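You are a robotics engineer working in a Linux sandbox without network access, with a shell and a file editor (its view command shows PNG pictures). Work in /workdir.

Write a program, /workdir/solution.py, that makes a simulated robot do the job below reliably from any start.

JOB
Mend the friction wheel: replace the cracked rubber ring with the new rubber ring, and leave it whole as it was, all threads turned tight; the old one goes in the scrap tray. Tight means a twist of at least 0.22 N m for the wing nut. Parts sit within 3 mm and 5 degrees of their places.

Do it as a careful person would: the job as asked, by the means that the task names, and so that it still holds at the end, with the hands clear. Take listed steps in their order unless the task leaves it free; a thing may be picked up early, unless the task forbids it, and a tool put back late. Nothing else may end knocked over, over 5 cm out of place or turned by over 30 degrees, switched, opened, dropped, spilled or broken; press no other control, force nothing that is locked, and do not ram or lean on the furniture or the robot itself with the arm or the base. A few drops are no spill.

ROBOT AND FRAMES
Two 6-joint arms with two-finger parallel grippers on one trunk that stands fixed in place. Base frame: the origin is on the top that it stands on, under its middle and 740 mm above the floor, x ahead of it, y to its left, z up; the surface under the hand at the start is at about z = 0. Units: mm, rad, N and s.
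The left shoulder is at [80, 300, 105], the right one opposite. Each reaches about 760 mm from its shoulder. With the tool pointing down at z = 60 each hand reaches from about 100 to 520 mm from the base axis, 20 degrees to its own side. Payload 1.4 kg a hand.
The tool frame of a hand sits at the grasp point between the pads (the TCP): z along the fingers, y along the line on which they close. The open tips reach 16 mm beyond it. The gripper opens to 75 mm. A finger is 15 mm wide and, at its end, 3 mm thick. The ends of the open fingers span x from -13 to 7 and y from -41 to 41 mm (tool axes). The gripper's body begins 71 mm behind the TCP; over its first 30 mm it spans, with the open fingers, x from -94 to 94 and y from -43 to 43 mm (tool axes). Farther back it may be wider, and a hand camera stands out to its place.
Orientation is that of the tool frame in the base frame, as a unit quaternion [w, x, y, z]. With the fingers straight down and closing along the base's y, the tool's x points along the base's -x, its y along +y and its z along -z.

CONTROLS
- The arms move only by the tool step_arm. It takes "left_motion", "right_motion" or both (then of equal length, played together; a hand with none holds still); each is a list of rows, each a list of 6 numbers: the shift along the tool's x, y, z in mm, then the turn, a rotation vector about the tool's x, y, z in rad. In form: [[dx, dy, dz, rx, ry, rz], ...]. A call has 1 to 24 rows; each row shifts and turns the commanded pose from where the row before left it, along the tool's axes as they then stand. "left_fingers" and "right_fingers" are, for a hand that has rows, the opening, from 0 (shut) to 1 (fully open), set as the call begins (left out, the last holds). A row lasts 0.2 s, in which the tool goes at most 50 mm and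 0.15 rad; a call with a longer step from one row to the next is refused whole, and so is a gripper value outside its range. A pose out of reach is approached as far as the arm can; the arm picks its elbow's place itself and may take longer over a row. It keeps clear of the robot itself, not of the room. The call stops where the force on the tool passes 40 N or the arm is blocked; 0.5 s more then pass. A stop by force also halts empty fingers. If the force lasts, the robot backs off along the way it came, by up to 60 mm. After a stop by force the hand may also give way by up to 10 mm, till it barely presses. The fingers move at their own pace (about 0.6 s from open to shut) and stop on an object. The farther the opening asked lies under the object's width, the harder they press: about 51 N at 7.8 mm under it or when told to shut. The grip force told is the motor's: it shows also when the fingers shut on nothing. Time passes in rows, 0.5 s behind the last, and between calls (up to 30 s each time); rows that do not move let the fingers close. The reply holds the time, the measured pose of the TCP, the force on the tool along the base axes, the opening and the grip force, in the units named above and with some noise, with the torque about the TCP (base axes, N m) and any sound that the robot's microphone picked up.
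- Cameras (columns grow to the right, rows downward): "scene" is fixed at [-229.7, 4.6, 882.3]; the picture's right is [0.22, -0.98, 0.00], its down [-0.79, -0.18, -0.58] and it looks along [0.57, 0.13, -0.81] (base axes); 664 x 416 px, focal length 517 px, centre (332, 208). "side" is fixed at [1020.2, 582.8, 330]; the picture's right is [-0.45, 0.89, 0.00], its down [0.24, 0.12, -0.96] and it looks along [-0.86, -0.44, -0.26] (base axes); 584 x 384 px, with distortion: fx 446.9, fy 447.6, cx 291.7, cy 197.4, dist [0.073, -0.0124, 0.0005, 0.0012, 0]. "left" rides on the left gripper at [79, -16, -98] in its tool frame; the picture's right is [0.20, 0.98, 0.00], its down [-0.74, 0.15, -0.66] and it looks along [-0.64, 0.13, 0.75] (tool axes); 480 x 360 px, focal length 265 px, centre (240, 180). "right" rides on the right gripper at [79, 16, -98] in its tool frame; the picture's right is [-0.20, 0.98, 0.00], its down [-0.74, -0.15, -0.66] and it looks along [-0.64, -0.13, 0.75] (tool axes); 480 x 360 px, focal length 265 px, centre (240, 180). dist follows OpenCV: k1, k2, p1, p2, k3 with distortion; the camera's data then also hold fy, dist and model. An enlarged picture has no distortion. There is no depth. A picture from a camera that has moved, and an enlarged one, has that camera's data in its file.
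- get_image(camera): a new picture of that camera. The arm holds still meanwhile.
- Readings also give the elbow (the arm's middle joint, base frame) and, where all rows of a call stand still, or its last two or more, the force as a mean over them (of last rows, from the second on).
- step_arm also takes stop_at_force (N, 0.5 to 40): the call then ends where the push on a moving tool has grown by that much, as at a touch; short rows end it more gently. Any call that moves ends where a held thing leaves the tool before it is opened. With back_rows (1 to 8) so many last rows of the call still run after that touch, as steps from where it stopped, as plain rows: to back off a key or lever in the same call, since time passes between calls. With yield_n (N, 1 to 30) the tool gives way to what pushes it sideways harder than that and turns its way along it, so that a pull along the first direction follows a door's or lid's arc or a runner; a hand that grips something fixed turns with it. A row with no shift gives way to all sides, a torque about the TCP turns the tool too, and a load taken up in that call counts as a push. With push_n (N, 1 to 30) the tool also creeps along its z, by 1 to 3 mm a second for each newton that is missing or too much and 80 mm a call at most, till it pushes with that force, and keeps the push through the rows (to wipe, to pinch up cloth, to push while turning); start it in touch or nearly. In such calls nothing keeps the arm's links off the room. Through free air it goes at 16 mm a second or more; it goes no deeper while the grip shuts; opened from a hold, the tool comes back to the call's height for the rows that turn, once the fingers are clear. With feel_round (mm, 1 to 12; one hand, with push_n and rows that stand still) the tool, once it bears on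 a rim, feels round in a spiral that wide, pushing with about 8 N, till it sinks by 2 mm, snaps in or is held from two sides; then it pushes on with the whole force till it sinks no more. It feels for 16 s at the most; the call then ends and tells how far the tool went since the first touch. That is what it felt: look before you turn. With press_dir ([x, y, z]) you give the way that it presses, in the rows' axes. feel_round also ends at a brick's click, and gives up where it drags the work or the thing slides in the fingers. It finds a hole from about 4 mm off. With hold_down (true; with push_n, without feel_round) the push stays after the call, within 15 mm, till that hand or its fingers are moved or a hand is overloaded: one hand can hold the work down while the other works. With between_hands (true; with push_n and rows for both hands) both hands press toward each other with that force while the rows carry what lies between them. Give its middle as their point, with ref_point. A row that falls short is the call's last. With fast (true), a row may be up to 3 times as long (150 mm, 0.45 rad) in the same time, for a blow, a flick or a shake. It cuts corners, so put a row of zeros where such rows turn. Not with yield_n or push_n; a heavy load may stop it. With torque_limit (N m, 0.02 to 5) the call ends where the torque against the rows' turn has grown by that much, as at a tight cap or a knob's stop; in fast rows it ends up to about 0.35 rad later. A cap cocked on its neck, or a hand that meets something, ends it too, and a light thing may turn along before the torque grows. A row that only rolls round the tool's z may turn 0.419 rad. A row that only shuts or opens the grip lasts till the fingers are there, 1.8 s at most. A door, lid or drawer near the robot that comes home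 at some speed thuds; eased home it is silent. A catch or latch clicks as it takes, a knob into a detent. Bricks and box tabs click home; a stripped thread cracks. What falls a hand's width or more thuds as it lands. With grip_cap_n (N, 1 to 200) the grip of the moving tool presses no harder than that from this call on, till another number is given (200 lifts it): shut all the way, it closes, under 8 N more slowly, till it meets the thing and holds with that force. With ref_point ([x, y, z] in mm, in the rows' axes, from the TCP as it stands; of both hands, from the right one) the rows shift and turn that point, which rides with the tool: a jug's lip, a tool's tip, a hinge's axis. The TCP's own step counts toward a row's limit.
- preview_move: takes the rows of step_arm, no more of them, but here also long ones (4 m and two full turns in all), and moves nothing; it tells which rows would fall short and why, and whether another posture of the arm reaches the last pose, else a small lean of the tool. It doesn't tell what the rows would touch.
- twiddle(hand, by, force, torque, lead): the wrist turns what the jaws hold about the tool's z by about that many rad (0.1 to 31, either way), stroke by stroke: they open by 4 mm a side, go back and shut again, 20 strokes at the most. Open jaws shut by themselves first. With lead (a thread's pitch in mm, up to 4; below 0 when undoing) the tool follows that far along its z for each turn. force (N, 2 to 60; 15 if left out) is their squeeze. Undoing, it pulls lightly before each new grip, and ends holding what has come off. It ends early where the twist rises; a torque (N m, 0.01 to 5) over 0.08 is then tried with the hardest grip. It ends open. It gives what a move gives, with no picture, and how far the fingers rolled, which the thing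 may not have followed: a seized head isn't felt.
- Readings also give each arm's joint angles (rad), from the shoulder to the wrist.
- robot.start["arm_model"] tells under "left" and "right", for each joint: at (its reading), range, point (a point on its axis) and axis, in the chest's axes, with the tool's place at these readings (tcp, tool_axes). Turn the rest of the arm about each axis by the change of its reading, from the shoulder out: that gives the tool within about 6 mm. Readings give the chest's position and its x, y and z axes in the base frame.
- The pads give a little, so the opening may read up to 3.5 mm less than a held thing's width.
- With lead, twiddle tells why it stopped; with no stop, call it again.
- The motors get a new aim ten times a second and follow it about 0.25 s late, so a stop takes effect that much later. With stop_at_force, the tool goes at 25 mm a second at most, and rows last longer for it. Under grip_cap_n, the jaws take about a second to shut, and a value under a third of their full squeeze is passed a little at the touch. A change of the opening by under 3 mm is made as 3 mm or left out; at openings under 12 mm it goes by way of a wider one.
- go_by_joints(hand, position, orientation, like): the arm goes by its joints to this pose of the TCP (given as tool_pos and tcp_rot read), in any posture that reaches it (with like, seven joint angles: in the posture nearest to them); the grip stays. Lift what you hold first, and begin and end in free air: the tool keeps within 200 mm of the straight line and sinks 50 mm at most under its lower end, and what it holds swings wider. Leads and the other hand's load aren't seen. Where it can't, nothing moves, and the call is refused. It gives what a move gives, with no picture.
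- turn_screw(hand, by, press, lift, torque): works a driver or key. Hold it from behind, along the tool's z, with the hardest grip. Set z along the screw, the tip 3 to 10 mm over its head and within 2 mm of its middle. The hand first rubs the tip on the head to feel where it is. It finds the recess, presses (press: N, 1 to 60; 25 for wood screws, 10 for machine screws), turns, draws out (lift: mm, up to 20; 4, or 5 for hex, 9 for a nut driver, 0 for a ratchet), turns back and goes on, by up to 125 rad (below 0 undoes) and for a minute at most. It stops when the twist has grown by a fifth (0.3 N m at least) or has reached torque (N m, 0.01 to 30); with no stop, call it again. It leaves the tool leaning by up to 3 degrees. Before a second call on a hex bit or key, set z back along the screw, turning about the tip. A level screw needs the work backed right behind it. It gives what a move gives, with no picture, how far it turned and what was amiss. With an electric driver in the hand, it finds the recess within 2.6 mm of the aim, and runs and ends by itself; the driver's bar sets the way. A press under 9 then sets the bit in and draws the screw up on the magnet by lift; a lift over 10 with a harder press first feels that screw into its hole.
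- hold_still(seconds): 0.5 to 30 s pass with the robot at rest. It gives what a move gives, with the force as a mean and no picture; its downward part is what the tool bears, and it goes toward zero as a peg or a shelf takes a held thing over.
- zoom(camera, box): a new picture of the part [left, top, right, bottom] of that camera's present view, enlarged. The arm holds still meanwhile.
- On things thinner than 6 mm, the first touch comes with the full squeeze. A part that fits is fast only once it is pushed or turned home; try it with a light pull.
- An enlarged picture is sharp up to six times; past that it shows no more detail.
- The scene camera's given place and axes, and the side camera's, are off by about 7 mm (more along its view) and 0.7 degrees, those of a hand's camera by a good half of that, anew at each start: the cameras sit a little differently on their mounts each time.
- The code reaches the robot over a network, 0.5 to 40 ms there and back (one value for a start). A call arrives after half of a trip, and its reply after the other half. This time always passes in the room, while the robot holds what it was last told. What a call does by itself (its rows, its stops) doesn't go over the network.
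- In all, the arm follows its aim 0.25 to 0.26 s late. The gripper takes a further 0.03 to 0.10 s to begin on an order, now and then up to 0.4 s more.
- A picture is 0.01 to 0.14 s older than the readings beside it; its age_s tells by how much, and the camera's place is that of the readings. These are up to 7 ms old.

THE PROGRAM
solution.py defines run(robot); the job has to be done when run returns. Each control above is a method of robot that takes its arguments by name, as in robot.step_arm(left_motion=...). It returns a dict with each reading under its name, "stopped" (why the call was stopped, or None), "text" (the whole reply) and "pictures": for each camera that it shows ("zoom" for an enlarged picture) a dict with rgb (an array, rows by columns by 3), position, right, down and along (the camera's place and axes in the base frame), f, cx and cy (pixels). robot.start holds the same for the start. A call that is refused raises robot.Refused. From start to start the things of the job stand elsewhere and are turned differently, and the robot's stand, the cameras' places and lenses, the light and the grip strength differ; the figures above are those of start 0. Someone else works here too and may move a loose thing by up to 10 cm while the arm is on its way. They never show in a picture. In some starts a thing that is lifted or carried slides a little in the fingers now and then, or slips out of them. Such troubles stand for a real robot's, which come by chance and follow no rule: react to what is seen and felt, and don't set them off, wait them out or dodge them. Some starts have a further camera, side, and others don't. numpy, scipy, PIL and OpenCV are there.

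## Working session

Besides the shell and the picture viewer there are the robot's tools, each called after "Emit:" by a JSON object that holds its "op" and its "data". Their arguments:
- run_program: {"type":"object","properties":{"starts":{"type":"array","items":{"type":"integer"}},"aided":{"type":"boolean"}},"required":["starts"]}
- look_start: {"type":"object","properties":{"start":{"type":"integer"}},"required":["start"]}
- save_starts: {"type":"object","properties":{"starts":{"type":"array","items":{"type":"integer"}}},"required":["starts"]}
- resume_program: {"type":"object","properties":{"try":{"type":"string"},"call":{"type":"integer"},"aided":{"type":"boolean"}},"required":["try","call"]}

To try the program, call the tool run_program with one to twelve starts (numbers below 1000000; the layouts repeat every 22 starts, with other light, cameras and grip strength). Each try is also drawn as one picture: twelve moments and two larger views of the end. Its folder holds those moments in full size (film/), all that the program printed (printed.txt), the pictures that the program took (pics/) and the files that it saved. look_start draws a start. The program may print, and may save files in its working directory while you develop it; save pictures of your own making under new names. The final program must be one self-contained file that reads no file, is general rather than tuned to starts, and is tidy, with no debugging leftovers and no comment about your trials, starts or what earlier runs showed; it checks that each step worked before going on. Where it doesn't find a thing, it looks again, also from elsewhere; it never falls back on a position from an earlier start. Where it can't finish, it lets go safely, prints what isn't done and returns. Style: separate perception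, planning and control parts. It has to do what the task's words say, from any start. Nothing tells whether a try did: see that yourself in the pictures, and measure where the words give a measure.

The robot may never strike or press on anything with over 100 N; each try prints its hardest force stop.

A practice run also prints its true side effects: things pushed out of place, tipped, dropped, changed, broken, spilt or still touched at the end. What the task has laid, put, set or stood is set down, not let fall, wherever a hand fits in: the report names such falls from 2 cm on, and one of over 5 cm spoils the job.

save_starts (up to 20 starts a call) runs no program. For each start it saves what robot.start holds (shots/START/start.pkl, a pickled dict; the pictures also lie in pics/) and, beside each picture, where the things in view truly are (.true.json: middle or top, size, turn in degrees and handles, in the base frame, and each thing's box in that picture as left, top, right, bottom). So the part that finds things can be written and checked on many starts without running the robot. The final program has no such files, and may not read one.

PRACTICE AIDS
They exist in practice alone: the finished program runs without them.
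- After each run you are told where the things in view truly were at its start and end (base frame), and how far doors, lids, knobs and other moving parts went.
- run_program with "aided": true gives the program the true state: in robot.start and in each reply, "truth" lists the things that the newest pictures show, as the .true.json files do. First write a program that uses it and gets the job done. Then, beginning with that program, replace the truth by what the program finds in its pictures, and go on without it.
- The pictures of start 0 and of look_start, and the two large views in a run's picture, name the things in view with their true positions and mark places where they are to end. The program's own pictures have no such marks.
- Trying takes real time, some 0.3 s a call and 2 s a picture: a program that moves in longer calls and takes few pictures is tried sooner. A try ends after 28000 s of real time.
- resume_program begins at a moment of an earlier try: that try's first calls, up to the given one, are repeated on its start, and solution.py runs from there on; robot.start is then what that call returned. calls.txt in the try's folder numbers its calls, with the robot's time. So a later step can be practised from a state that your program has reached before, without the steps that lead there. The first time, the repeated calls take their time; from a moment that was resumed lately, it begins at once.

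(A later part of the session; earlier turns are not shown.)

```bash
cd /workdir; cat src/p3.py
```

```text
# --------------------------------------------------------------------------------------
# Control: one arm with its camera
# --------------------------------------------------------------------------------------

TRAVEL_HEIGHT = 100.0
EMPTY_OPENING = 6.0


class Failed(Exception):
    """A step that could not be done."""


class Missed(Exception):
    """A step that went amiss and is worth another look and try."""


class Link:
    """The robot and its latest readings."""

    def __init__(self, robot):
        self.robot, self.start, self.readings = robot, robot.start, robot.start

    def call(self, control, **arguments):
        reply = getattr(self.robot, control)(**arguments)
        DEBUG.log.append((control, arguments, reply))  # dev
        if "left_tool_pos" in reply:
            self.readings = reply
        return reply


class Arm:
    """Poses here are the readings put right by what the hand's camera has seen.

    While the hand carries a thing, load is that thing's pose in the tool's frame.
    """

    def __init__(self, link, side):
        self.link, self.side = link, side
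        start, first = link.start, link.start["pictures"][side]
        self.kinematics = Kinematics(start["arm_model"][side], frame(np.array(start["chest axes"]).T, start["chest position"]))
        self.balance = colour_balance(first["rgb"])
        self.lens = {key: first[key] for key in ("f", "cx", "cy", "right", "down", "along", "position")} | {"rgb": None}
        self.picture_size = np.array(first["rgb"].shape[1::-1])
        self.camera = invert(self.read_pose) @ Picture(first, self.balance).pose
        self.offsets, self.correction = np.zeros(6), np.eye(4)
        self.commanded = self.reached
        self.load = None

    def reading(self, name):
        return self.link.readings[f"{self.side}_{name}"]

    @property
    def angles(self):
        return np.array(self.reading("joint angles"))[JOINTS]

    @property
    def read_pose(self):
        w, x, y, z = self.reading("tcp_rot")
        return frame(Rotation.from_quat([x, y, z, w]).as_matrix(), self.reading("tool_pos"))

    @property
    def reached(self):
        return self.kinematics.inverse(self.read_pose, self.angles)

    @property
    def pose(self):
        return self.correction @ self.kinematics.forward(self.reached + self.offsets)

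    @property
    def aim(self):
        return self.correction @ self.kinematics.forward(self.commanded + self.offsets)

    @property
    def position(self):
        return self.pose[:3, 3]

    @property
    def opening(self):
        return self.reading("opening")

    @property
    def twist(self):
        """The torque that resists a clockwise turn."""
        return self.reading("wrist_torque")[2]

    @property  # dev
    def force(self):  # dev
        return np.array(self.reading("contact_force"))  # dev

    def azimuth(self, point):
        return self.kinematics.azimuth(point)

    def look(self, about=None, size=0.0):
        """A picture of the hand's camera, enlarged to so many mm round a point if one is given."""
        pose = self.pose
        if about is None:
            raw = self.link.call("get_image", camera=self.side)["pictures"][self.side]
        else:
            view = Picture(self.lens, self.balance, pose @ self.camera)
            share = np.clip(2 * view.focal * size / apply(invert(view.pose), about)[2] / self.picture_size[1], 1 / 6, 1)
            extent = share * self.picture_size / 2
            middle = np.clip(view.project(about), extent, self.picture_size - extent)
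            box = [int(round(value)) for value in (*(middle - extent), *(middle + extent))]
            raw = self.link.call("zoom", camera=self.side, box=box)["pictures"]["zoom"]
        DEBUG.notes.append((len(DEBUG.log) - 1, pose @ self.camera, pose, self.opening, self.balance))  # dev
        return Picture(raw, self.balance, pose @ self.camera, pose, self.opening)

    def solve(self, target, angles=None, margin=0.01):
        """The angles to command for a pose, or None if it is out of reach."""
        angles = self.kinematics.inverse(invert(self.correction) @ target, None if angles is None else angles + self.offsets)
        return angles - self.offsets if angles is not None and self.kinematics.allows(angles - self.offsets, margin) else None

    def solve_leaning(self, target, angles):
        """As solve, but the tool may lean outwards as little as the reach asks."""
        for lean in np.r_[np.arange(0, 0.15, 0.015), np.arange(0.15, 0.8, 0.05)]:
            solved = self.solve(self.kinematics.leaning(target, lean), angles)
            if solved is not None:
                return solved
        raise Failed(f"the {self.side} arm can't reach {target[:3, 3].round()}")

    def follow(self, poses, opening=None, **options):
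        """Plays one row a pose; returns why the robot stopped early, if it did."""
        rows, angles = [], self.commanded
        for pose in poses:
            previous, angles = self.kinematics.forward(angles), self.solve_leaning(pose, angles)
            step = to_step(invert(previous) @ self.kinematics.forward(angles))
            rows.append(np.where(np.abs(step) < [0.02] * 3 + [1e-4] * 3, 0.0, step).tolist())
        if opening is not None:
            options[f"{self.side}_fingers"] = float(np.clip(opening / FULL_OPENING, 0, 1))
        stopped = None
        for first in range(0, len(rows), 24):
            reply = self.link.call("step_arm", **{f"{self.side}_motion": rows[first:first + 24]}, **options)
            stopped = reply["stopped"] or ("out of reach" if "out of reach" in reply["text"] else None)
            if DEBUG.extra() and 'torque grew' not in (stopped or ''): DEBUG.p('TEXT', DEBUG.extra(), self.opening)  # dev
            if stopped:
                break
        self.commanded = self.reached if stopped else angles
        if self.load is not None and self.opening < EMPTY_OPENING:
            self.load = None
            raise Missed("a part slipped out of the fingers")
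        return stopped

    def line(self, start, target, pace=30.0, swing=0.12):
        pivot = np.zeros(3) if self.load is None else self.load[:3, 3]
        return straight_path(self.kinematics, start, target, pivot, pace, swing)

    def move(self, target, pace=30.0, rest=1, swing=0.12, **options):
        return self.follow(self.line(self.aim, target, pace, swing) + [target] * rest, **options)

    def trim(self, gain=0.6):
        """In free air, takes the lag of the soft joints into the next command."""
        self.commanded = self.commanded + gain * (self.reached - self.commanded)

    def settle(self, target, tolerance=0.7, tries=4):
        gain = 0.8
        for _ in range(tries):
            before = self.position
            if np.linalg.norm(before - target[:3, 3]) < tolerance:
                return
            self.trim(gain)
            self.move(target, rest=0)
            gain = 1.5 if np.linalg.norm(self.position - before) < 0.4 else 0.8

    def rise(self, height=TRAVEL_HEIGHT):
        if self.position[2] < height - 5:
            self.move(shift(z=height - self.aim[2, 3]) @ self.aim, pace=15)
            self.trim()

    def travel(self, target, opening=None):
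        """Goes up, across and down to a pose in free air."""
        self.rise()
        above = shift(z=max(0, TRAVEL_HEIGHT - target[2, 3])) @ target
        poses = self.line(self.aim, above) + [above]
        if target[2, 3] < TRAVEL_HEIGHT:
            poses += self.line(above, target, 20) + [target]
        stopped = self.follow(poses, opening)
        if stopped:
            raise Missed(f"the arm was held up: {stopped}")
        self.trim()

    def lower(self, target, beyond=20.0):
        """Goes down on a pose until something bears the tool; returns how far above the pose that was."""
        heights, aim = [self.position[2]], target
        for height in np.arange(self.aim[2, 3] - target[2, 3], -beyond, -3.5)[1:]:
            aim = shift(*at_height(target[:3, 3] - self.position, 0) / 2) @ aim
            self.move(shift(z=height) @ aim, rest=0)
            heights.append(self.position[2])
            if len(heights) > 3 and heights[-3] - heights[-1] < 1.5:
                return heights[-1] - target[2, 3]
        return -np.inf

    def grasp(self, part, width):
        """Shuts the fingers on a thing of this width that lies at this pose."""
        opening = self.opening
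        self.follow([self.aim] * 3, opening=0)
        if abs(self.opening - width) > 3.5:
            self.release(opening)
            raise Missed("the fingers didn't meet the part")
        self.load = invert(self.pose) @ part

    def holding_at(self, pose):
        """The tool pose that puts the load at this pose."""
        return pose @ invert(self.load)

    def refit_load(self, fit, picture):
        seen = fit(picture, self.pose @ self.load)
        DEBUG.p('refit', None if seen is None else to_step(invert(self.pose @ self.load) @ seen) * [1, 1, 1, 57, 57, 57])  # dev
        if seen is not None:
            self.load = invert(self.pose) @ seen

    def release(self, opening):
        self.load = None
        self.follow([self.aim] * 2, opening)
        self.commanded = self.reached

    def retreat(self):
        """Draws the hand back, high above its own side of the table."""
        self.travel(tool_down(self.kinematics.shoulder + [200, 0, 130], 0.0))
        self.travel(tool_down(self.kinematics.shoulder + [200, 0, 260], 0.0, 0.6))

    def calibrate_camera(self):
        """Finds where the camera sits on the hand from its view of the fingers."""
        for azimuth in np.array([0.0, 0.45, 0.9]) * -np.sign(self.kinematics.shoulder[1]):
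            self.travel(tool_down(self.kinematics.shoulder + 205 * direction(azimuth) + [0, 0, 120], azimuth), FULL_OPENING)
            picture = self.look(self.position, 42)
            picture.opening = None
            fit = fit_outlines(picture, self.pose, finger_outlines(self.opening), [24, 14, 8, 4, 2], [6] * 3 + [0.002] * 3)
            DEBUG.p('camera', fit.support, fit.seen, (invert(fit.pose) @ picture.pose)[:3, 3])  # dev
            if fit.holds(0.6) and fit.support.min() >= 3:
                self.camera = invert(fit.pose) @ picture.pose
                return
        raise Failed(f"the {self.side} camera shows its fingers too poorly")

    def calibrate_joints(self, sightings, wheel):
        """Finds the joints' offsets that make all sightings show one level wheel; returns its pose."""
        camera = self.camera

        def unpack(x):
            place = flat(at_height(wheel[:3, 3], 0) + x[6:9] * [10, 10, 2], yaw_of(wheel) + x[9] * 0.1)
            return x[:6] * 0.05, place, frame(turn(x[10:] * 0.007), np.zeros(3)) @ camera

        def misfit(x):
            offsets, place, mount = unpack(x)
            errors = [to_step(invert(self.kinematics.forward(angles + offsets)) @ place @ invert(mount @ seen))
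                      for angles, seen in sightings]
            return np.r_[(np.array(errors) / [0.5, 0.5, 0.5, 0.004, 0.004, 0.004]).ravel(), x]

        result = least_squares(misfit, np.zeros(13), loss="soft_l1", f_scale=2.0)
        self.offsets, place, self.camera = unpack(result.x)
        self.correction = shift(z=-place[2, 3])
        DEBUG.p('offsets', np.degrees(self.offsets), place[:3, 3], np.degrees(yaw_of(place)), 'rms', result.fun[:-13].reshape(-1, 6).std(0))  # dev
        return self.correction @ place


# --------------------------------------------------------------------------------------
# Control: turning a wing nut on its stud
# --------------------------------------------------------------------------------------

NUT_WIDTH, NUT_OPENING = 14.7, 30.0
ROLL_LIMIT = np.radians(110)
TIGHT_TWIST = 0.52


class Wrench:
    """Works a nut in half turns. Rolls count from the arm's azimuth, heights are those of the nut's underside."""

    def __init__(self, arm, stud, height):
        self.arm, self.stud, self.height = arm, stud, height
        self.azimuth = arm.azimuth(stud)

    @property
    def roll(self):
        return wrap(heading_of(self.arm.aim) - self.azimuth)

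    def grip(self, roll, rise=0.0):
        return grip_from_above(flat(self.stud + [0, 0, self.height + rise]), self.azimuth + roll)

    def regrip(self, roll):
        """Lets go, rolls over the wings and comes down beside them."""
        above, turned, down = self.grip(self.roll, 20), self.grip(roll, 20), self.grip(roll)
        poses = [self.arm.aim, above] + self.arm.line(above, turned, swing=0.4) + [self.grip(roll, 10), down, down]
        self.arm.follow(poses, NUT_OPENING, fast=True)
        self.arm.trim()

    def stroke(self, roll, swing, pull=0.0, **options):
        """Shuts the fingers and turns, following the thread, with a pull at the end if one is asked."""
        start = self.grip(self.roll)
        self.height = max(NUT_SEAT, self.height + PITCH * (roll - self.roll) / (2 * np.pi))
        poses = [self.arm.aim] * 2 + self.arm.line(start, self.grip(roll), swing=swing) + [self.grip(roll, pull)] * bool(pull)
        stopped = self.arm.follow(poses, 0, fast=True, **options)
        DEBUG.state(self.arm, 'stroke %.1f' % self.height, self.stud + [0, 0, self.height + GRIP_HEIGHT], quiet=True)  # dev
        if self.arm.opening < EMPTY_OPENING:
            raise Missed("the fingers found no nut on the stud")
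        return stopped

    def undo(self):
        """From an open hand beside the wings, turns until the nut comes away in the fingers."""
        self.stroke(ROLL_LIMIT, 0.14)
        for _ in range(30):
            self.regrip(-np.pi / 2)
            rest = self.arm.position[2]
            self.stroke(np.pi / 2, 0.38, pull=10)
            if self.arm.position[2] > rest + 4:
                self.arm.load = invert(self.grip(0.0)) @ flat(self.stud + [0, 0, self.height], self.azimuth)
                return
        raise Failed("a nut doesn't come off")

    def tighten(self):
        """Turns a started nut down until it resists; returns by how much."""
        turned, resisting = 0.0, False
        for _ in range(80):
            if self.roll < (-ROLL_LIMIT if resisting else 0.05 - np.pi / 2):
                self.regrip(self.roll + np.pi)
            start = self.roll
            if resisting:
                self.stroke(start - 0.06, 0.14)
                if self.arm.twist > TIGHT_TWIST:
                    return turned
                resisting = self.arm.twist > 0.18
            else:
                resisting = bool(self.stroke(-np.pi / 2, 0.3, torque_limit=0.22)) or self.arm.twist > 0.18
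            turned += start - self.roll
        raise Failed("a nut doesn't get tight")
```

```bash
cd /workdir; cat src/p4.py; cat dev/b.py dev/dbg.py dev/tail.py
```

```text
# --------------------------------------------------------------------------------------
# The job
# --------------------------------------------------------------------------------------

# Offsets to try in turn when a part comes to rest on a stud instead of going over it.
NEAR_MISSES = [np.zeros(3)] + [radius * direction(angle) for radius in (1.6, 3.0) for angle in np.radians([0, 180, 60, 240, 120, 300])]
RING_OPENING, HUB_WIDTH, HUB_OPENING = 34.0, 26.5, 45.0


class Job:
    def __init__(self, robot):
        self.link, self.table = Link(robot), Table()
        self.arm, self.helper = Arm(self.link, "left"), Arm(self.link, "right")
        self.scene_balance = colour_balance(robot.start["pictures"]["scene"]["rgb"])
        self.first_scene = Picture(robot.start["pictures"]["scene"], self.scene_balance)
        self.studs, self.wing_rolls = {}, {}

    @property
    def wheel(self):
        return self.table.things["wheel"]

    def steps(self):
        return [("find the wheel", self.get_ready), ("find the new ring and the tray", self.survey),
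                *[(f"take off {nut}", partial(self.take_off_nut, nut)) for nut in NUTS],
                ("take off the clamp plate", self.take_off_plate),
                ("lay the cracked ring in the scrap tray", self.scrap_old_ring),
                ("seat the new ring", self.seat_new_ring),
                ("put the clamp plate back", self.seat_plate),
                *[(f"screw {nut} back on", partial(self.screw_on_nut, nut)) for nut in NUTS],
                *[(f"check that {nut} is tight", partial(self.retighten_nut, nut)) for nut in NUTS],
                ("check the mended wheel", self.inspect)]

    # Looking

    def look(self, arm):
        picture = arm.look()
        if arm is self.arm:
            self.table.note(picture)
        return picture

    def scene(self):
        return Picture(self.link.call("get_image", camera="scene")["pictures"]["scene"], self.scene_balance)

    def viewpoints(self, arm, name):
        """Where to look for a thing: where it last was, where the scene camera spots it, then all round."""
        if name in self.table.things:
            yield viewpoint(arm.kinematics, self.table.position(name))
        for take_picture in (lambda: self.first_scene, self.scene)[name in self.table.things:]:
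            spot = FINDERS[name].spot(take_picture())
            if spot.score > 0.06:
                yield viewpoint(arm.kinematics, spot.position[:3])
        yield from lookouts(arm.kinematics)

    def locate(self, arm, name):
        """Finds a thing with a hand's camera."""
        finder = FINDERS[name]
        for view in self.viewpoints(arm, name):
            arm.travel(view, FULL_OPENING)
            picture = self.look(arm)
            spot = finder.spot(picture)
            better = viewpoint(arm.kinematics, spot.position[:3])
            if spot.score > 0.1 and apart(better[:3, 3], view[:3, 3]) > 35:
                arm.travel(better)
                picture = self.look(arm)
            pose = finder.find(picture)
            DEBUG.p('locate', name, '%.2f' % spot.score, DEBUG.desc(pose), DEBUG.truth(name))  # dev
            if pose is not None:
                self.table.place(name, pose)
                return pose
        raise Missed(f"the {name} is nowhere to be seen")

    def locate_nut(self, name):
        """Finds a nut that stands on the table, at its place or near it."""
        arm, place = self.arm, self.table.position(name)
        others = [self.table.position(other) for other in NUTS if other != name and other in self.table.things]
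        for roll in (0.0, 1.2, -1.2):
            heading = arm.azimuth(place) + roll
            arm.travel(grip_from_above(flat(place), heading, 55), NUT_OPENING)
            nut = find_nut(arm.look(place + [0, 0, NUT_H], 35), place, 20, others)
            DEBUG.p('locate', name, DEBUG.desc(nut), DEBUG.nut(arm))  # dev
            if nut is not None:
                self.table.place(name, nut)
                return nut
            arm.travel(grip_from_above(flat(place + 30 * direction(heading)), heading, 130), FULL_OPENING)
            spot = spot_nut(self.look(arm), self.table.position(name), 130, others)
            DEBUG.p('spot', name, spot)  # dev
            if spot.score > 0.15:
                place = spot.position
        raise Missed(f"{name} is nowhere to be seen")

    # Getting ready

    def get_ready(self):
        """Chooses the arm that is nearer to the wheel and calibrates it on views of the wheel."""
        spot = spot_wheel(self.first_scene)
        if spot.score < 0.1:
            self.arm.retreat()
            self.helper.retreat()
            spot = spot_wheel(self.scene())
        self.arm, self.helper = sorted((self.arm, self.helper), key=lambda arm: apart(arm.kinematics.shoulder, spot.position))
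        arm, sightings = self.arm, []
        self.helper.retreat()
        arm.calibrate_camera()
        wheel = self.locate(arm, "wheel")
        centre = wheel[:3, 3]
        for roll, height, lean in ((0, 105, 0), (0.9, 102, 0), (1.7, 102, 0), (0, 115, 0.3), (-0.9, 102, 0), (-1.7, 102, 0)):
            arm.move(tool_down(centre + [0, 0, height], arm.azimuth(centre) + roll, lean), rest=2, opening=30)
            picture = arm.look(centre + [0, 0, NUT_SEAT], 85)
            seen = find_wheel(picture)
            DEBUG.p('wheel', DEBUG.desc(seen))  # dev
            if seen is not None:
                seen = facing(seen, yaw_of(wheel) + wrap(yaw_of(seen) - yaw_of(wheel), 2 * np.pi / 3))
                sightings.append((arm.reached, invert(picture.pose) @ seen))
        if len(sightings) < 4:
            raise Missed("the wheel shows too poorly")
        self.table = Table()
        self.table.place("wheel", arm.calibrate_joints(sightings, wheel))

    def survey(self):
        self.table.note(self.first_scene)
        self.locate(self.arm, "tray")
        for view in lookouts(self.arm.kinematics):
            self.arm.travel(view, FULL_OPENING)
            self.look(self.arm)
        self.locate(self.arm, "new ring")

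    # Setting things down

    def park(self, arm, name, opening, shoulders, reach=370.0):
        """Sets the thing in a hand down on a free part of the table."""
        held = arm.pose @ arm.load
        place = self.table.parking_place(name, held[:3, 3], shoulders, reach)
        if place is None:
            raise Failed(f"there is no room on the table for the {name}")
        pose = flat(place, yaw_of(held) + arm.azimuth(place) - heading_of(arm.pose))
        self.table.place(name, pose)
        arm.travel(shift(z=18) @ arm.holding_at(pose))
        gap = arm.lower(arm.holding_at(pose))
        DEBUG.state(arm, 'park %s gap %.1f' % (name, gap), name=name)  # dev
        if abs(gap) > 10:
            self.table.low &= self.table.distance(name, GRID) > 0
            raise Missed(f"the {name} didn't come to rest on the table")
        self.table.place(name, shift(z=gap) @ pose)
        arm.release(opening)

    # Taking the wheel apart

    def take_off_nut(self, name):
        arm = self.arm
        if arm.load is None:
            self.unscrew(name)
        arm.rise()
        arm.refit_load(fit_held_nut, arm.look(apply(arm.pose, [0, 0, 12]), 20))
        self.park(arm, name, NUT_OPENING, [arm.kinematics.shoulder])
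        self.locate_nut(name)

    def unscrew(self, name):
        arm, index = self.arm, NUTS.index(name)
        stud = apply(self.wheel, STUDS[index])
        arm.travel(Wrench(arm, stud, NUT_SEAT).grip(0.0, 30), NUT_OPENING)
        picture = arm.look(apply(self.wheel, [0, 0, NUT_SEAT]), 85)
        fit = fit_outlines(picture, self.wheel, wheel_outlines(range(index, 3)), [8, 4, 2], [3, 3, 3, 0.01, 0.01, 0.01])
        self.studs[name] = apply(fit.pose, STUDS[index]) if fit.holds() else stud
        DEBUG.p('stud', fit.support, fit.seen, self.studs[name] - stud)  # dev
        wrench = Wrench(arm, self.studs[name], NUT_SEAT)
        nut = flat(wrench.stud + [0, 0, NUT_SEAT])
        for _ in range(2):
            yaw = wing_yaw(arm.look(apply(nut, [0, 0, NUT_H]), 25), nut, "goldness")
            DEBUG.p('wings', np.degrees(yaw))  # dev
            roll = wrap(yaw - wrench.azimuth + 0.3, np.pi) - 0.3
            arm.move(wrench.grip(roll, 24))
            arm.trim()
        arm.move(wrench.grip(roll), pace=8)
        arm.settle(wrench.grip(roll), 1.5)
        wrench.undo()
        DEBUG.state(arm, 'off at %.1f' % wrench.height, name=name)  # dev

    def pick_plate(self, plate):
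        arm = self.arm
        grip = grip_from_above(plate, arm.azimuth(plate[:3, 3]), PLATE_H + GRIP_HEIGHT)
        arm.travel(shift(z=25) @ grip, HUB_OPENING)
        if plate[2, 3] < PLATE_SEAT / 2:
            plate = fit_plate(arm.look(), plate)
            if plate is None:
                raise Missed("the plate isn't where it was")
            grip = grip_from_above(plate, heading_of(grip), PLATE_H + GRIP_HEIGHT)
        arm.move(grip, pace=10)
        arm.settle(grip, 1.0)
        arm.grasp(plate, HUB_WIDTH)
        arm.move(shift(z=28) @ grip, pace=6, rest=0)
        arm.rise()
        DEBUG.state(arm, 'plate up', name='plate')  # dev

    def take_off_plate(self):
        arm = self.arm
        if arm.load is None:
            self.pick_plate(self.wheel @ shift(z=PLATE_SEAT))
        arm.refit_load(fit_plate, arm.look())
        self.park(arm, "plate", HUB_OPENING, [arm.kinematics.shoulder])
        self.locate(arm, "plate")
        self.table.place("old ring", self.wheel @ shift(z=DISC_TOP))

    # The rings

    def pick_ring(self, arm, name, ring, target):
        """Takes a ring by its wall, in a grasp that suits the target; tells whether there is one."""
        plan = plan_ring_move(arm, self.table, name, ring, target)
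        if plan is None:
            return False
        held, ring = plan
        DEBUG.p('plan', name, DEBUG.plan, 'roll %.0f' % np.degrees(wrap(yaw_of(ring) - arm.azimuth(ring[:3, 3]))))  # dev
        arm.travel(shift(z=35) @ ring @ invert(held), RING_OPENING)
        seen = fit_ring(arm.look(), ring, RING_MASKS[name])
        DEBUG.p('close', DEBUG.desc(seen), DEBUG.truth(name))  # dev
        if seen is None:
            raise Missed(f"the {name} isn't where it was")
        ring = facing(seen, yaw_of(ring))
        grip = ring @ invert(held)
        arm.move(grip, pace=10)
        arm.settle(grip, 1.2)
        arm.grasp(ring, RING_H)
        away = at_height(ring[:3, 3] - self.wheel[:3, 3], 0)
        if ring[2, 3] < DISC_TOP / 2 and np.linalg.norm(away) < 2 * RING_R + 8:
            grip = shift(*away * ((2 * RING_R + 8) / np.linalg.norm(away) - 1)) @ shift(z=6) @ grip
            arm.move(grip, pace=6)
        arm.move(shift(z=35) @ grip, pace=8, rest=0)
        DEBUG.state(arm, 'ring up', name=name)  # dev
        return True

    def hold_ring_over(self, arm, name, place):
        """Brings the ring in the hand over a place; returns the ring's pose there and the picture."""
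        put = best_ring_turn(arm, self.table, name, place, arm.load).pose
        if put is None:
            raise Failed(f"the arm can't bring the {name} to its place")
        arm.travel(shift(z=40) @ arm.holding_at(put))
        picture = arm.look()
        arm.refit_load(partial(fit_ring, mask=RING_MASKS[name]), picture)
        return put, picture

    def put_ring(self, arm, name, put):
        arm.settle(shift(z=34) @ arm.holding_at(put), 1.0)
        gap = arm.lower(arm.holding_at(put))
        DEBUG.state(arm, 'put %s gap %.1f' % (name, gap), name=name)  # dev
        if abs(gap) > 10:
            raise Missed(f"the {name} didn't go down into its place")
        self.table.place(name, shift(z=gap) @ put)
        arm.release(RING_H + 12)
        arm.rise()

    def scrap_old_ring(self):
        arm, name = self.arm, "old ring"
        if arm.load is None:
            self.locate(arm, "tray")
            if not self.pick_ring(arm, name, self.table.things[name], self.table.things["tray"] @ shift(z=TRAY_FLOOR)):
                raise Failed("the tray is out of reach")
        for _ in range(3):
            expected = self.table.position("tray")
            put, picture = self.hold_ring_over(arm, name, self.table.things["tray"] @ shift(z=TRAY_FLOOR))
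            tray = find_tray(picture)
            DEBUG.p('tray', DEBUG.desc(tray), DEBUG.truth('tray'))  # dev
            if tray is None:
                tray = self.locate(arm, "tray")
            self.table.place("tray", tray)
            if apart(tray[:3, 3], expected) < 15 and apart(arm.position, tray[:3, 3]) < RING_R + 15:
                break
        else:
            raise Missed("the tray isn't where it was")
        self.put_ring(arm, name, shift(*(tray[:3, 3] - expected)) @ put)

    def seat_new_ring(self):
        arm, name, seat = self.arm, "new ring", self.wheel @ shift(z=DISC_TOP)
        if arm.load is None and not self.pick_ring(arm, name, self.locate(arm, name), seat):
            raise Failed("the new ring is out of reach")
        self.put_ring(arm, name, self.hold_ring_over(arm, name, seat)[0])
        arm.travel(viewpoint(arm.kinematics, seat[:3, 3]), FULL_OPENING)
        seen = fit_ring(arm.look(), seat, RING_MASKS[name])
        DEBUG.p('seated', None if seen is None else to_step(invert(seat) @ seen), DEBUG.truth(name))  # dev
        if seen is None or apart(seen[:3, 3], seat[:3, 3]) > 3.5 or tilt_of(seen) > 0.06:
            raise Missed("the new ring doesn't sit true")

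    # Putting the wheel together

    def seat_plate(self):
        arm = self.arm
        if arm.load is None:
            self.pick_plate(self.locate(arm, "plate"))
        for offset in NEAR_MISSES:
            seats = [shift(*offset) @ self.wheel @ shift(z=PLATE_SEAT) @ spin(angle) for angle in STUD_ANGLES]
            seat = min(seats, key=lambda seat: abs(wrap(heading_of(arm.holding_at(seat)) - arm.azimuth(seat[:3, 3]))))
            (arm.move if offset.any() else arm.travel)(shift(z=24) @ arm.holding_at(seat))
            arm.refit_load(fit_plate, arm.look())
            arm.settle(shift(z=18) @ arm.holding_at(seat))
            gap = arm.lower(arm.holding_at(seat))
            DEBUG.state(arm, 'plate gap %.1f' % gap, name='plate')  # dev
            if abs(gap) < 4:
                self.table.place("plate", seat)
                arm.release(HUB_OPENING)
                return
        raise Missed("the plate doesn't go over the studs")

    def pick_nut(self, name):
        arm, nut = self.arm, self.locate_nut(name)
        azimuth = arm.azimuth(nut[:3, 3])
        arm.move(grip_from_above(nut, azimuth + wrap(yaw_of(nut) - azimuth, np.pi), GRIP_HEIGHT + 24))
        arm.trim()
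        nut = find_nut(arm.look(apply(nut, [0, 0, NUT_H]), 25), nut[:3, 3], 8)
        DEBUG.p('close', DEBUG.desc(nut), DEBUG.nut(arm))  # dev
        if nut is None:
            raise Missed(f"{name} isn't where it was")
        nut = facing(nut, heading_of(arm.aim) + wrap(yaw_of(nut) - heading_of(arm.aim), np.pi))
        grip = grip_from_above(nut, yaw_of(nut))
        arm.move(grip, pace=8)
        arm.settle(grip)
        arm.grasp(nut, NUT_WIDTH)

    def start_nut(self, name):
        """Sets the nut in the hand on its stud and turns it until a pull shows that the thread has caught."""
        arm, stud = self.arm, self.studs[name]
        azimuth = arm.azimuth(stud)

        def holding(place, height, roll):
            return arm.holding_at(flat(place + [0, 0, height], azimuth + roll))

        arm.travel(holding(stud, STUD_TOP + 26, ROLL_LIMIT))
        for offset in NEAR_MISSES:
            arm.refit_load(fit_held_nut, arm.look(apply(arm.pose, [0, 0, 12]), 20))
            place = stud
            for _ in range(2):
                arm.settle(holding(place + offset, STUD_TOP + 26, ROLL_LIMIT), 1.0, 2)
                seen = fit_stud(arm.look(place + [0, 0, STUD_TOP], 30), place)
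                DEBUG.p('stud', None if seen is None else seen - stud)  # dev
                place = place if seen is None else seen
            place = place + offset
            arm.move(holding(place, STUD_TOP + 5, ROLL_LIMIT), pace=10)
            arm.settle(holding(place, STUD_TOP + 4, ROLL_LIMIT), 0.6)
            gap = arm.lower(holding(place, STUD_TOP, ROLL_LIMIT))
            DEBUG.state(arm, 'nut gap %.1f' % gap, place + [0, 0, STUD_TOP + GRIP_HEIGHT], name=name)  # dev
            arm.move(holding(place, STUD_TOP + gap - 8, -np.pi / 2), swing=0.14, rest=0)
            rest = arm.position[2]
            arm.move(shift(z=18) @ arm.aim)
            DEBUG.state(arm, 'pull %.1f' % (arm.position[2] - rest), place + [0, 0, STUD_TOP + GRIP_HEIGHT], name=name)  # dev
            if arm.position[2] < rest + 3:
                arm.load = None
                return
            arm.move(holding(stud, STUD_TOP + 26, -np.pi / 2), rest=0)
            arm.move(holding(stud, STUD_TOP + 26, ROLL_LIMIT))
        raise Missed(f"{name} doesn't take the thread")

    def screw_on_nut(self, name):
        arm = self.arm
        if arm.load is None:
            self.pick_nut(name)
        self.start_nut(name)
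        del self.table.things[name]
        turned = self.tighten(name, Wrench(arm, self.studs[name], STUD_TOP - 2.8))
        if turned < 4 * 2 * np.pi:
            raise Failed(f"{name} jams before it is down")

    def tighten(self, name, wrench):
        turned = wrench.tighten()
        DEBUG.state(self.arm, 'tight after %.2f turns' % (turned / 2 / np.pi), name=name)  # dev
        self.wing_rolls[name] = wrap(wrench.roll - 0.35, np.pi) + 0.35
        self.arm.release(NUT_OPENING)
        self.arm.rise()
        return turned

    def retighten_nut(self, name):
        wrench = Wrench(self.arm, self.studs[name], NUT_SEAT)
        self.arm.travel(wrench.grip(self.wing_rolls[name], 24), NUT_OPENING)
        self.arm.move(wrench.grip(self.wing_rolls[name]), pace=8)
        self.arm.settle(wrench.grip(self.wing_rolls[name]), 1.5)
        self.tighten(name, wrench)

    def inspect(self):
        self.arm.travel(viewpoint(self.arm.kinematics, self.wheel[:3, 3]), FULL_OPENING)
        fit = fit_outlines(self.arm.look(), self.wheel, wheel_outlines(range(3)), [6, 3, 2], [3, 3, 3, 0.02, 0.02, 0.02])
        DEBUG.p('inspect', fit.support, fit.seen, to_step(invert(self.wheel) @ fit.pose))  # dev
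        if not fit.holds() or fit.support[3:].min() < 8:
            raise Failed("the wheel doesn't look whole")

    def let_go(self):
        """Sets down what a hand still holds, and draws the hands back."""
        for arm in (self.arm, self.helper):
            if arm.load is not None:
                arm.lower(shift(z=-(arm.pose @ arm.load)[2, 3]) @ arm.pose)
            arm.release(max(arm.opening, min(arm.opening + 15, HUB_OPENING)))
            arm.retreat()


def attempt(step, tries=5):
    for left in reversed(range(tries)):
        try:
            return step()
        except Missed as miss:
            DEBUG.p('MISSED', miss)  # dev
            if not left:
                raise Failed(str(miss))


def run(robot):
    job = Job(robot)
    steps = job.steps()
    steps = DEBUG.begin(job, steps)  # dev
    try:
        while steps:
            DEBUG.step(job, steps)  # dev
            attempt(steps[0][1])
            steps.pop(0)
    except (Failed, robot.Refused) as failure:
        print(f"Stopped, as {failure}. Not done: {'; '.join(name for name, _ in steps)}.")
        DEBUG.p('FAILED', failure)  # dev
    try:
        attempt(job.let_go)
    except (Failed, robot.Refused) as failure:
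        print(f"The hands are not clear, as {failure}.")
#!/usr/bin/env python3
# b.py [ck=path] [stop=prefix] [patch=file] | final
import sys,zlib,base64,py_compile
a=dict(x.split('=',1) if '=' in x else (x,'') for x in sys.argv[1:])
R=lambda f:open('/workdir/'+f).read()
parts=[R(f'src/p{k}.py') for k in range(5)]
if 'final' in a:
    import re
    s='\n'.join(parts)
    s=''.join(l for l in s.splitlines(True) if not l.rstrip().endswith('# dev'))
    s=re.sub(r'\n{4,}','\n\n\n',s)
else:
    s=parts[0]+R('dev/dbg.py')+''.join(parts[1:])+R('dev/tail.py')
    if 'ck' in a: s+='DEBUG.CK=%r\n'%base64.b64encode(zlib.compress(open(a['ck'],'rb').read())).decode()
    if 'stop' in a: s+='DEBUG.stop=%r\n'%a['stop']
    if 'patch' in a: s+=R(a['patch'])
open('/workdir/solution.py','w').write(s);py_compile.compile('/workdir/solution.py',doraise=True)
import pickle as _pk, time as _tm, traceback as _tb
np.set_printoptions(precision=1,suppress=True,linewidth=200)
class DEBUG:
    log=[];notes=[];fit=None;out=None;link=None;plan=None;CK=None;stop=None;only=None
    NAMES={'plate':'clamp plate','wheel':'clamp plate','old ring':'cracked rubber ring','new ring':'new rubber ring','tray':'scrap tray'}
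    @staticmethod
    def p(*a):
        if DEBUG.out is None: DEBUG.out=open('out.txt','w')
        t=DEBUG.link.readings['t'] if DEBUG.link else 0
        print(f'[{len(DEBUG.log)-1} {t:.0f}s]',*a,file=DEBUG.out,flush=True)
    @staticmethod
    def things(name):
        for _,_,r in DEBUG.log[::-1]:
            if r.get('truth'): return [([int(v) for v in t['centre']],t['yaw'],t['tilt']) for t in r['truth'] if t['name']==name]
        return []
    @staticmethod
    def truth(name): return DEBUG.things(DEBUG.NAMES[name])
    @staticmethod
    def nut(arm):
        n=DEBUG.things('wing nut')
        return min(n,key=lambda t:np.linalg.norm(np.array(t[0])-arm.position)) if n else None
    @staticmethod
    def desc(T): return None if T is None else f'{T[:3,3]} yaw %.0f tilt %.1f'%tuple(np.degrees([yaw_of(T),tilt_of(T)]))
    @staticmethod
    def state(arm,tag,ref=np.zeros(3),name='nut',quiet=False):
        DEBUG.p(('  ~' if quiet else '')+tag,'STOP' if arm.link.readings['stopped'] else '','o',arm.opening,'F',arm.force,'T',arm.twist,'p',arm.position-ref,'h %.0f'%np.degrees(wrap(heading_of(arm.pose)-arm.azimuth(arm.position))),DEBUG.nut(arm) if name.startswith('nut') else DEBUG.truth(name))
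    @staticmethod
    def extra():
        return [l for l in DEBUG.link.readings['text'].split('\n') if not (l.split(':')[0].startswith(('left_','right_','chest')) or l.startswith('t:') or 'joints allow' in l)]
    @staticmethod
    def save():
        _pk.dump(DEBUG.log,open('log.pkl','wb'));_pk.dump(DEBUG.notes,open('notes.pkl','wb'))
    @staticmethod
    def dump(job):
        arm=lambda a:{k:v for k,v in a.__dict__.items() if k not in('link','kinematics')}|{'kin':dict(a.kinematics.__dict__)}
        return dict(arm=arm(job.arm),helper=arm(job.helper),table=dict(job.table.__dict__),rest={k:v for k,v in job.__dict__.items() if k not in('arm','helper','table','link','first_scene')})
    @staticmethod
    def begin(job,steps):
        DEBUG.link=job.link
        if DEBUG.CK: steps=[s for s in job.steps()][-DEBUG.CK['left']:]
        return steps
    @staticmethod
    def step(job,steps):
        DEBUG.p('=====',steps[0][0],'(ck %d)'%len(steps))
        _pk.dump(DEBUG.dump(job)|{'left':len(steps)},open('ck_%d.pkl'%len(steps),'wb'))
        if DEBUG.stop and steps[0][0].startswith(DEBUG.stop): raise SystemExit

_run=run
def run(robot):
    t=_tm.time();DEBUG.log.append(('start',{},robot.start))
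    if DEBUG.CK:
        import base64,zlib
        ck=DEBUG.CK=_pk.loads(zlib.decompress(base64.b64decode(DEBUG.CK)))
        def init(job,robot):
            job.link=Link(robot);job.link.call('hold_still',seconds=0.5);job.__dict__.update(ck['rest'])
            job.table=Table();job.table.__dict__.update(ck['table'])
            for k in('arm','helper'):
                a=Arm.__new__(Arm);kin=Kinematics.__new__(Kinematics);kin.__dict__.update(ck[k].pop('kin'));a.__dict__.update(ck[k]);a.kinematics=kin;a.link=job.link;setattr(job,k,a)
            job.first_scene=job.scene()
        Job.__init__=init
    try: _run(robot)
    except SystemExit: pass
    except Exception: DEBUG.p('CRASH',_tb.format_exc())
    finally: DEBUG.p('real',_tm.time()-t);DEBUG.save()
```

```bash
cd /workdir; python dev/b.py && wc -l solution.py
```

```text
1567 solution.py
```

Emit:
{"op": "run_program", "data": {"starts": [14,0,4,21], "aided": true}}

```text
start 14: the program ran to its end; ended at 578 s after 327 calls; force stops 0; side effects: fw nut2 is still touched; picture: runs/016_start14/film.png
truly, at the start (base frame, mm): new rubber ring middle [207.0, -81.0, 8.0], turned 91.0 degrees; clamp plate middle [332.0, 92.0, 56.0], turned -135.0 degrees; wing nut middle [301.0, 60.0, 59.0], turned -135.0 degrees; wing nut middle [376.0, 80.0, 59.0], turned -135.0 degrees; wing nut middle [321.0, 135.0, 59.0], turned -135.0 degrees; cracked rubber ring middle [332.0, 92.0, 38.0], turned -135.0 degrees; scrap top [599.0, 260.0, 4.0], turned -146.0 degrees; scrap tray middle [599.0, 260.0, 15.0], turned -146.0 degrees; leaflet middle [624.0, -67.0, 133.0], turned -137.0 degrees
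truly, at the end (base frame, mm): new rubber ring middle [333.0, 92.0, 38.0], turned 126.0 degrees; clamp plate middle [332.0, 92.0, 56.0], turned -135.0 degrees; wing nut middle [207.0, 56.0, 10.0], turned -82.0 degrees; wing nut middle [426.0, 193.0, 10.0], turned -38.0 degrees; wing nut middle [321.0, 135.0, 62.0], turned 43.0 degrees; cracked rubber ring middle [602.0, 261.0, 12.0], turned -28.0 degrees; scrap top [599.0, 260.0, 4.0], turned -146.0 degrees; scrap tray middle [599.0, 260.0, 15.0], turned -146.0 degrees; leaflet middle [624.0, -67.0, 133.0], turned -137.0 degrees

start 0: the program ran to its end; ended at 124 s after 79 calls; force stops 0; side effects: none; picture: runs/016_start0/film.png
truly, at the start (base frame, mm): new rubber ring middle [258.0, -267.0, 8.0], turned 77.0 degrees; clamp plate middle [332.0, 92.0, 56.0], turned -135.0 degrees; wing nut middle [301.0, 60.0, 59.0], turned -135.0 degrees; wing nut middle [376.0, 80.0, 59.0], turned -135.0 degrees; wing nut middle [321.0, 135.0, 59.0], turned -135.0 degrees; cracked rubber ring middle [332.0, 92.0, 38.0], turned -135.0 degrees; scrap top [446.0, 331.0, 4.0], turned -147.0 degrees; scrap tray middle [446.0, 331.0, 15.0], turned -147.0 degrees; leaflet middle [606.0, -34.0, 133.0], turned -135.0 degrees
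truly, at the end (base frame, mm): new rubber ring middle [258.0, -267.0, 8.0], turned 77.0 degrees; clamp plate middle [332.0, 92.0, 56.0], turned -135.0 degrees; wing nut middle [301.0, 60.0, 59.0], turned -135.0 degrees; wing nut middle [376.0, 80.0, 59.0], turned -135.0 degrees; wing nut middle [321.0, 135.0, 59.0], turned -135.0 degrees; cracked rubber ring middle [332.0, 92.0, 38.0], turned -135.0 degrees; scrap top [446.0, 331.0, 4.0], turned -147.0 degrees; scrap tray middle [446.0, 331.0, 15.0], turned -147.0 degrees
Stopped, as the arm was held up: out of reach. Not done: find the new ring and the tray; take off nut 1; take off nut 2; take off nut 3; take off the clamp plate; lay the cracked ring in the scrap tray; seat the new ring; put the clamp plate back; screw nut 1 back on; screw nut 2 back on; screw nut 3 back on; check that nut 1 is tight; check that nut 2 is tight; check that nut 3 is tight; check the mended wheel.

start 4: the program ran to its end; ended at 617 s after 254 calls; force stops 1, the hardest at 40 N; side effects: none; picture: runs/016_start4/film.png
truly, at the start (base frame, mm): new rubber ring middle [200.0, 57.0, 8.0], turned -154.0 degrees; clamp plate middle [438.0, 198.0, 56.0], turned -135.0 degrees; wing nut middle [407.0, 166.0, 59.0], turned -135.0 degrees; wing nut middle [482.0, 186.0, 59.0], turned -135.0 degrees; wing nut middle [427.0, 241.0, 59.0], turned -135.0 degrees; cracked rubber ring middle [438.0, 198.0, 38.0], turned -135.0 degrees; scrap top [661.0, 441.0, 4.0], turned -151.0 degrees; scrap tray middle [661.0, 441.0, 15.0], turned -151.0 degrees; leaflet middle [612.0, -21.0, 133.0], turned -144.0 degrees
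truly, at the end (base frame, mm): new rubber ring middle [200.0, 57.0, 8.0], turned -154.0 degrees; clamp plate middle [438.0, 198.0, 56.0], turned -135.0 degrees; wing nut middle [334.0, 119.0, 10.0], turned 125.0 degrees; wing nut middle [482.0, 186.0, 59.0], turned -135.0 degrees; wing nut middle [399.0, 324.0, 10.0], turned 163.0 degrees; cracked rubber ring middle [438.0, 198.0, 38.0], turned -135.0 degrees; scrap top [661.0, 441.0, 4.0], turned -151.0 degrees
Stopped, as the fingers found no nut on the stud. Not done: take off nut 2; take off nut 3; take off the clamp plate; lay the cracked ring in the scrap tray; seat the new ring; put the clamp plate back; screw nut 1 back on; screw nut 2 back on; screw nut 3 back on; check that nut 1 is tight; check that nut 2 is tight; check that nut 3 is tight; check the mended wheel.

start 21: the program ran to its end; ended at 363 s after 171 calls; force stops 0; side effects: none; picture: runs/016_start21/film.png
truly, at the start (base frame, mm): new rubber ring middle [558.0, -378.0, 8.0], turned 67.0 degrees; clamp plate middle [368.0, -127.0, 56.0], turned -45.0 degrees; wing nut middle [400.0, -159.0, 59.0], turned -45.0 degrees; wing nut middle [379.0, -84.0, 59.0], turned -45.0 degrees; wing nut middle [324.0, -139.0, 59.0], turned -45.0 degrees; cracked rubber ring middle [368.0, -127.0, 38.0], turned -45.0 degrees; scrap top [260.0, 81.0, 4.0], turned -35.0 degrees; scrap tray middle [260.0, 81.0, 15.0], turned -35.0 degrees; leaflet middle [625.0, 66.0, 133.0], turned -49.0 degrees
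truly, at the end (base frame, mm): new rubber ring middle [558.0, -378.0, 8.0], turned 67.0 degrees; clamp plate middle [368.0, -127.0, 56.0], turned -45.0 degrees; wing nut middle [400.0, -159.0, 59.0], turned -45.0 degrees; wing nut middle [242.0, -88.0, 10.0], turned 27.0 degrees; wing nut middle [324.0, -139.0, 65.0], turned 145.0 degrees; cracked rubber ring middle [368.0, -127.0, 38.0], turned -45.0 degrees; scrap top [260.0, 81.0, 4.0], turned -35.0 degrees; scrap tray middle [260.0, 81.0, 15.0], turned -35.0 degrees
Stopped, as the fingers found no nut on the stud. Not done: take off nut 2; take off nut 3; take off the clamp plate; lay the cracked ring in the scrap tray; seat the new ring; put the clamp plate back; screw nut 1 back on; screw nut 2 back on; screw nut 3 back on; check that nut 1 is tight; check that nut 2 is tight; check that nut 3 is tight; check the mended wheel.
```

```bash
cd /workdir; grep -v '  ~' runs/016_start14/out.txt | cut -c1-260
```

```text
[0 0s] ===== find the wheel (ck 16)
[4 6s] camera [12 12 12 12 10 12 11 11] [12 12 12 12 12 12 12 12] [ 77.7 -16.1 -96.2]
[6 8s] locate wheel 0.55 [337.9  84.8   1.5] yaw 108 tilt 3.5 [([332, 92, 56], -135.0, 0)]
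[8 10s] wheel [336.6  85.3   0.1] yaw 108 tilt 3.2
[10 13s] wheel [338.3  85.4  -0.3] yaw 108 tilt 3.1
[12 16s] wheel [340.8  88.1   0.3] yaw 109 tilt 2.9
[14 20s] wheel [338.   80.4   3.6] yaw 109 tilt 3.4
[16 23s] wheel [334.6  83.8   2. ] yaw 108 tilt 3.4
[18 25s] wheel [335.6  84.2   4.2] yaw 108 tilt 3.2
[18 25s] offsets [-0.8 -0.8  1.8  1.6 -1.6 -3.5] [321.2  95.5  -0.8] 105.62262731483086 rms [1.  1.1 1.2 0.5 1.2 0.5]
[18 25s] ===== find the new ring and the tray (ck 15)
[20 32s] locate tray 0.91 None [([599, 260, 15], -146.0, 0)]
[23 34s] locate tray 0.92 [591.4 266.8   0. ] yaw 35 tilt 0.0 [([599, 260, 15], -146.0, 0)]
[33 47s] locate new ring 0.61 [198.1 -80.    6.6] yaw -0 tilt 0.7 [([207, -81, 8], 91.0, 0)]
[33 47s] ===== take off nut 1 (ck 14)
[35 50s] stud [117  17  11  28  25  10] [125  18  19  32  32  17] [ 0.5 -0.3 -1.2]
[36 50s] wings 45.0
[38 54s] wings 45.0
[67 144s] off at 56.7  o 14.4 F [ 2.8 -2.1  0.8] T 0.0 p [309.1 137.8  81. ] h 90 ([321, 135, 75], 35.0, 0)
[69 145s] refit [-1.3 -0.4  3.9  0.   1.7  0. ]
[78 156s] park nut 1 gap 0.1  o 14.4 F [ 0.1 -0.4  8.1] T 0.02 p [281.5 220.1  15.2] h -0 ([297, 217, 10], -42.0, 2)
[82 161s] locate nut 1 [282.2 220.6  -0.1] yaw 138 tilt 0.0 ([297, 217, 10], -42.0, 0)
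[82 161s] ===== take off nut 2 (ck 13)
[85 165s] stud [134  48  32  21  26  22] [137  48  48  24  32  32] [-0.2 -0.8  1.1]
[86 165s] wings 45.0
[88 168s] wings 48.00000000000001
[117 258s] off at 56.7  o 13.7 F [-1.5  1.  -2.2] T 0.01 p [287.8  64.2  81.3] h 90 ([299, 61, 71], 22.0, 1)
[119 259s] refit [-1.5 -0.3  1.2  0.   1.7  0. ]
[127 269s] park nut 2 gap 3.8  o 13.7 F [-0.7 -0.3  6.6] T 0.01 p [196.2  59.4  21.6] h -0 ([207, 56, 10], -82.0, 2)
[131 274s] locate nut 2 [195.3  58.9   4.1] yaw 96 tilt 0.0 ([207, 56, 10], -82.0, 0)
[131 274s] ===== take off nut 3 (ck 12)
[134 278s] stud [86 44 22  0 17 27] [88 48 48  0 18 32] [ 0.5 -0.3  1. ]
[135 278s] wings 45.0
[137 282s] wings 45.0
[166 372s] off at 56.7  o 14.4 F [-0.3 -0.3 -0.4] T -0.07 p [365.   83.1  83.7] h 90 ([376, 80, 76], 32.0, 0)
[168 373s] refit [-0.8 -0.4  3.5  0.   1.4  0. ]
[177 383s] park nut 3 gap 1.6  o 14.4 F [2.7 0.7 4.7] T -0.03 p [411.5 195.1  17.1] h -0 ([426, 193, 10], -38.0, 2)
[181 388s] locate nut 3 [412.8 195.5   0.6] yaw 141 tilt 0.0 ([426, 193, 10], -38.0, 0)
[181 388s] ===== take off the clamp plate (ck 11)
[190 399s] plate up  o 26.5 F [-0.8  0.  -2.9] T 0.02 p [323.6  93.8  93.3] h -0 [([334, 91, 81], -135.0, 0)]
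[191 399s] refit [-0.2  0.2  0.2  0.1 -0.1 -0.1]
[202 410s] park plate gap -2.0  o 26.5 F [ 1.1 -1.   4.7] T -0.01 p [331.1 335.4  20.1] h 0 [([346, 333, 11], -90.0, 1)]
[206 414s] locate plate 0.69 [330.  337.1  -4.1] yaw 31 tilt 1.0 [([346, 333, 10], -90.0, 0)]
[206 414s] ===== lay the cracked ring in the scrap tray (ck 10)
[208 417s] locate tray 0.91 [585.1 261.5   0. ] yaw 35 tilt 0.0 [([599, 260, 15], -146.0, 0)]
[208 417s] plan old ring (0.0, 1, 0, 12) roll 0
[210 421s] close [321.7  94.5  29.7] yaw -38 tilt 0.7 [([332, 92, 38], -135.0, 0)]
[214 426s] ring up  o 16.9 F [ 0.4 -0.3 -1. ] T 0.02 p [364.6 147.7  75.3] h -12 [([337, 90, 65], -133.0, 0)]
[217 433s] refit [ 0.1  0.4  1.6  1.   1.1 -0. ]
[217 433s] tray [589.2 263.5   0. ] yaw 35 tilt 0.0 [([599, 260, 15], -146.0, 0)]
[233 446s] put old ring gap 2.5  o 16.8 F [4.9 0.6 2.2] T 0.0 p [526.9 288.5  22. ] h 67 [([602, 262, 13], -28.0, 1)]
[235 449s] ===== seat the new ring (ck 9)
[237 454s] locate new ring 0.65 [198.2 -79.6   6.8] yaw -0 tilt 0.7 [([207, -81, 8], 91.0, 0)]
[237 454s] plan new ring (0.0, 1, 0, 0) roll 0
[239 456s] close [199.1 -79.8   6.2] yaw -70 tilt 0.7 [([207, -81, 8], 91.0, 0)]
[244 462s] ring up  o 16.2 F [ 0.6 -1.1 -1.4] T -0.01 p [264.1 -57.2  54.7] h -10 [([210, -85, 39], 94.0, 1)]
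[247 466s] refit [ 3.9  0.   0.3 -0.9 -0.2  0. ]
[262 478s] put new ring gap -0.6  o 16.2 F [ 2.  -2.3  4. ] T 0.03 p [360.  150.   48.6] h -11 [([333, 92, 38], 126.0, 0)]
[267 483s] seated [ 0.   0.5  1.1  0.  -0.  -0. ] [([333, 92, 38], 126.0, 0)]
[267 483s] ===== put the clamp plate back (ck 8)
[269 485s] locate plate 0.73 [329.7 336.9  -4.4] yaw 31 tilt 1.1 [([346, 333, 10], -90.0, 0)]
[275 493s] plate up  o 26.5 F [ 0.1 -0.6 -3.4] T -0.04 p [332.6 335.8  91.5] h 0 [([347, 335, 82], -90.0, 1)]
[278 497s] refit [-0.7 -0.2  0.6 -0.2 -0.2 -0.5]
[289 506s] plate gap 0.2  o 26.5 F [ 1.4 -2.8  3.4] T 0.01 p [321.7  93.6  67.8] h 1 [([332, 92, 56], -135.0, 0)]
[290 507s] ===== screw nut 1 back on (ck 7)
[293 511s] locate nut 1 [282.1 220.3   0. ] yaw 138 tilt 0.0 ([297, 217, 10], -42.0, 0)
[295 512s] close [282.8 219.   -1.2] yaw 138 tilt 0.0 ([297, 217, 10], -42.0, 0)
[302 523s] refit [-1.9 -1.1  1.8  0.   2.  -0. ]
[304 524s] stud [-0.8 -0.3  0. ]
[306 525s] stud [-1.3 -0.5  0. ]
[312 530s] nut gap -2.0  o 15.3 F [1.1 1.3 8.8] T -0.01 p [ 0.2  0.3 -4.6] h 110 ([321, 135, 66], 77.0, 0)
[315 537s] pull 1.1  o 15.3 F [-0.5  1.2 -5.4] T -0.03 p [ 0.1  1.4 -3.5] h -90 ([321, 135, 65], -121.0, 0)
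[327 578s] MISSED the fingers found no nut on the stud
[327 578s] CRASH Traceback (most recent call last):
  File "solution.py", line 1564, in run
    try: _run(robot)
  File "solution.py", line 1541, in run
    attempt(steps[0][1])
  File "solution.py", line 1527, in attempt
    return step()
  File "solution.py", line 1486, in screw_on_nut
    self.pick_nut(name)
  File "solution.py", line 1436, in pick_nut
    arm, nut = self.arm, self.locate_nut(name)
  File "solution.py", line 1208, in locate_nut
    arm, place = self.arm, self.table.position(name)
  File "solution.py", line 736, in position
    return self.things[name][:3, 3]
KeyError: 'nut 1'

[327 578s] real 926.856565952301
```

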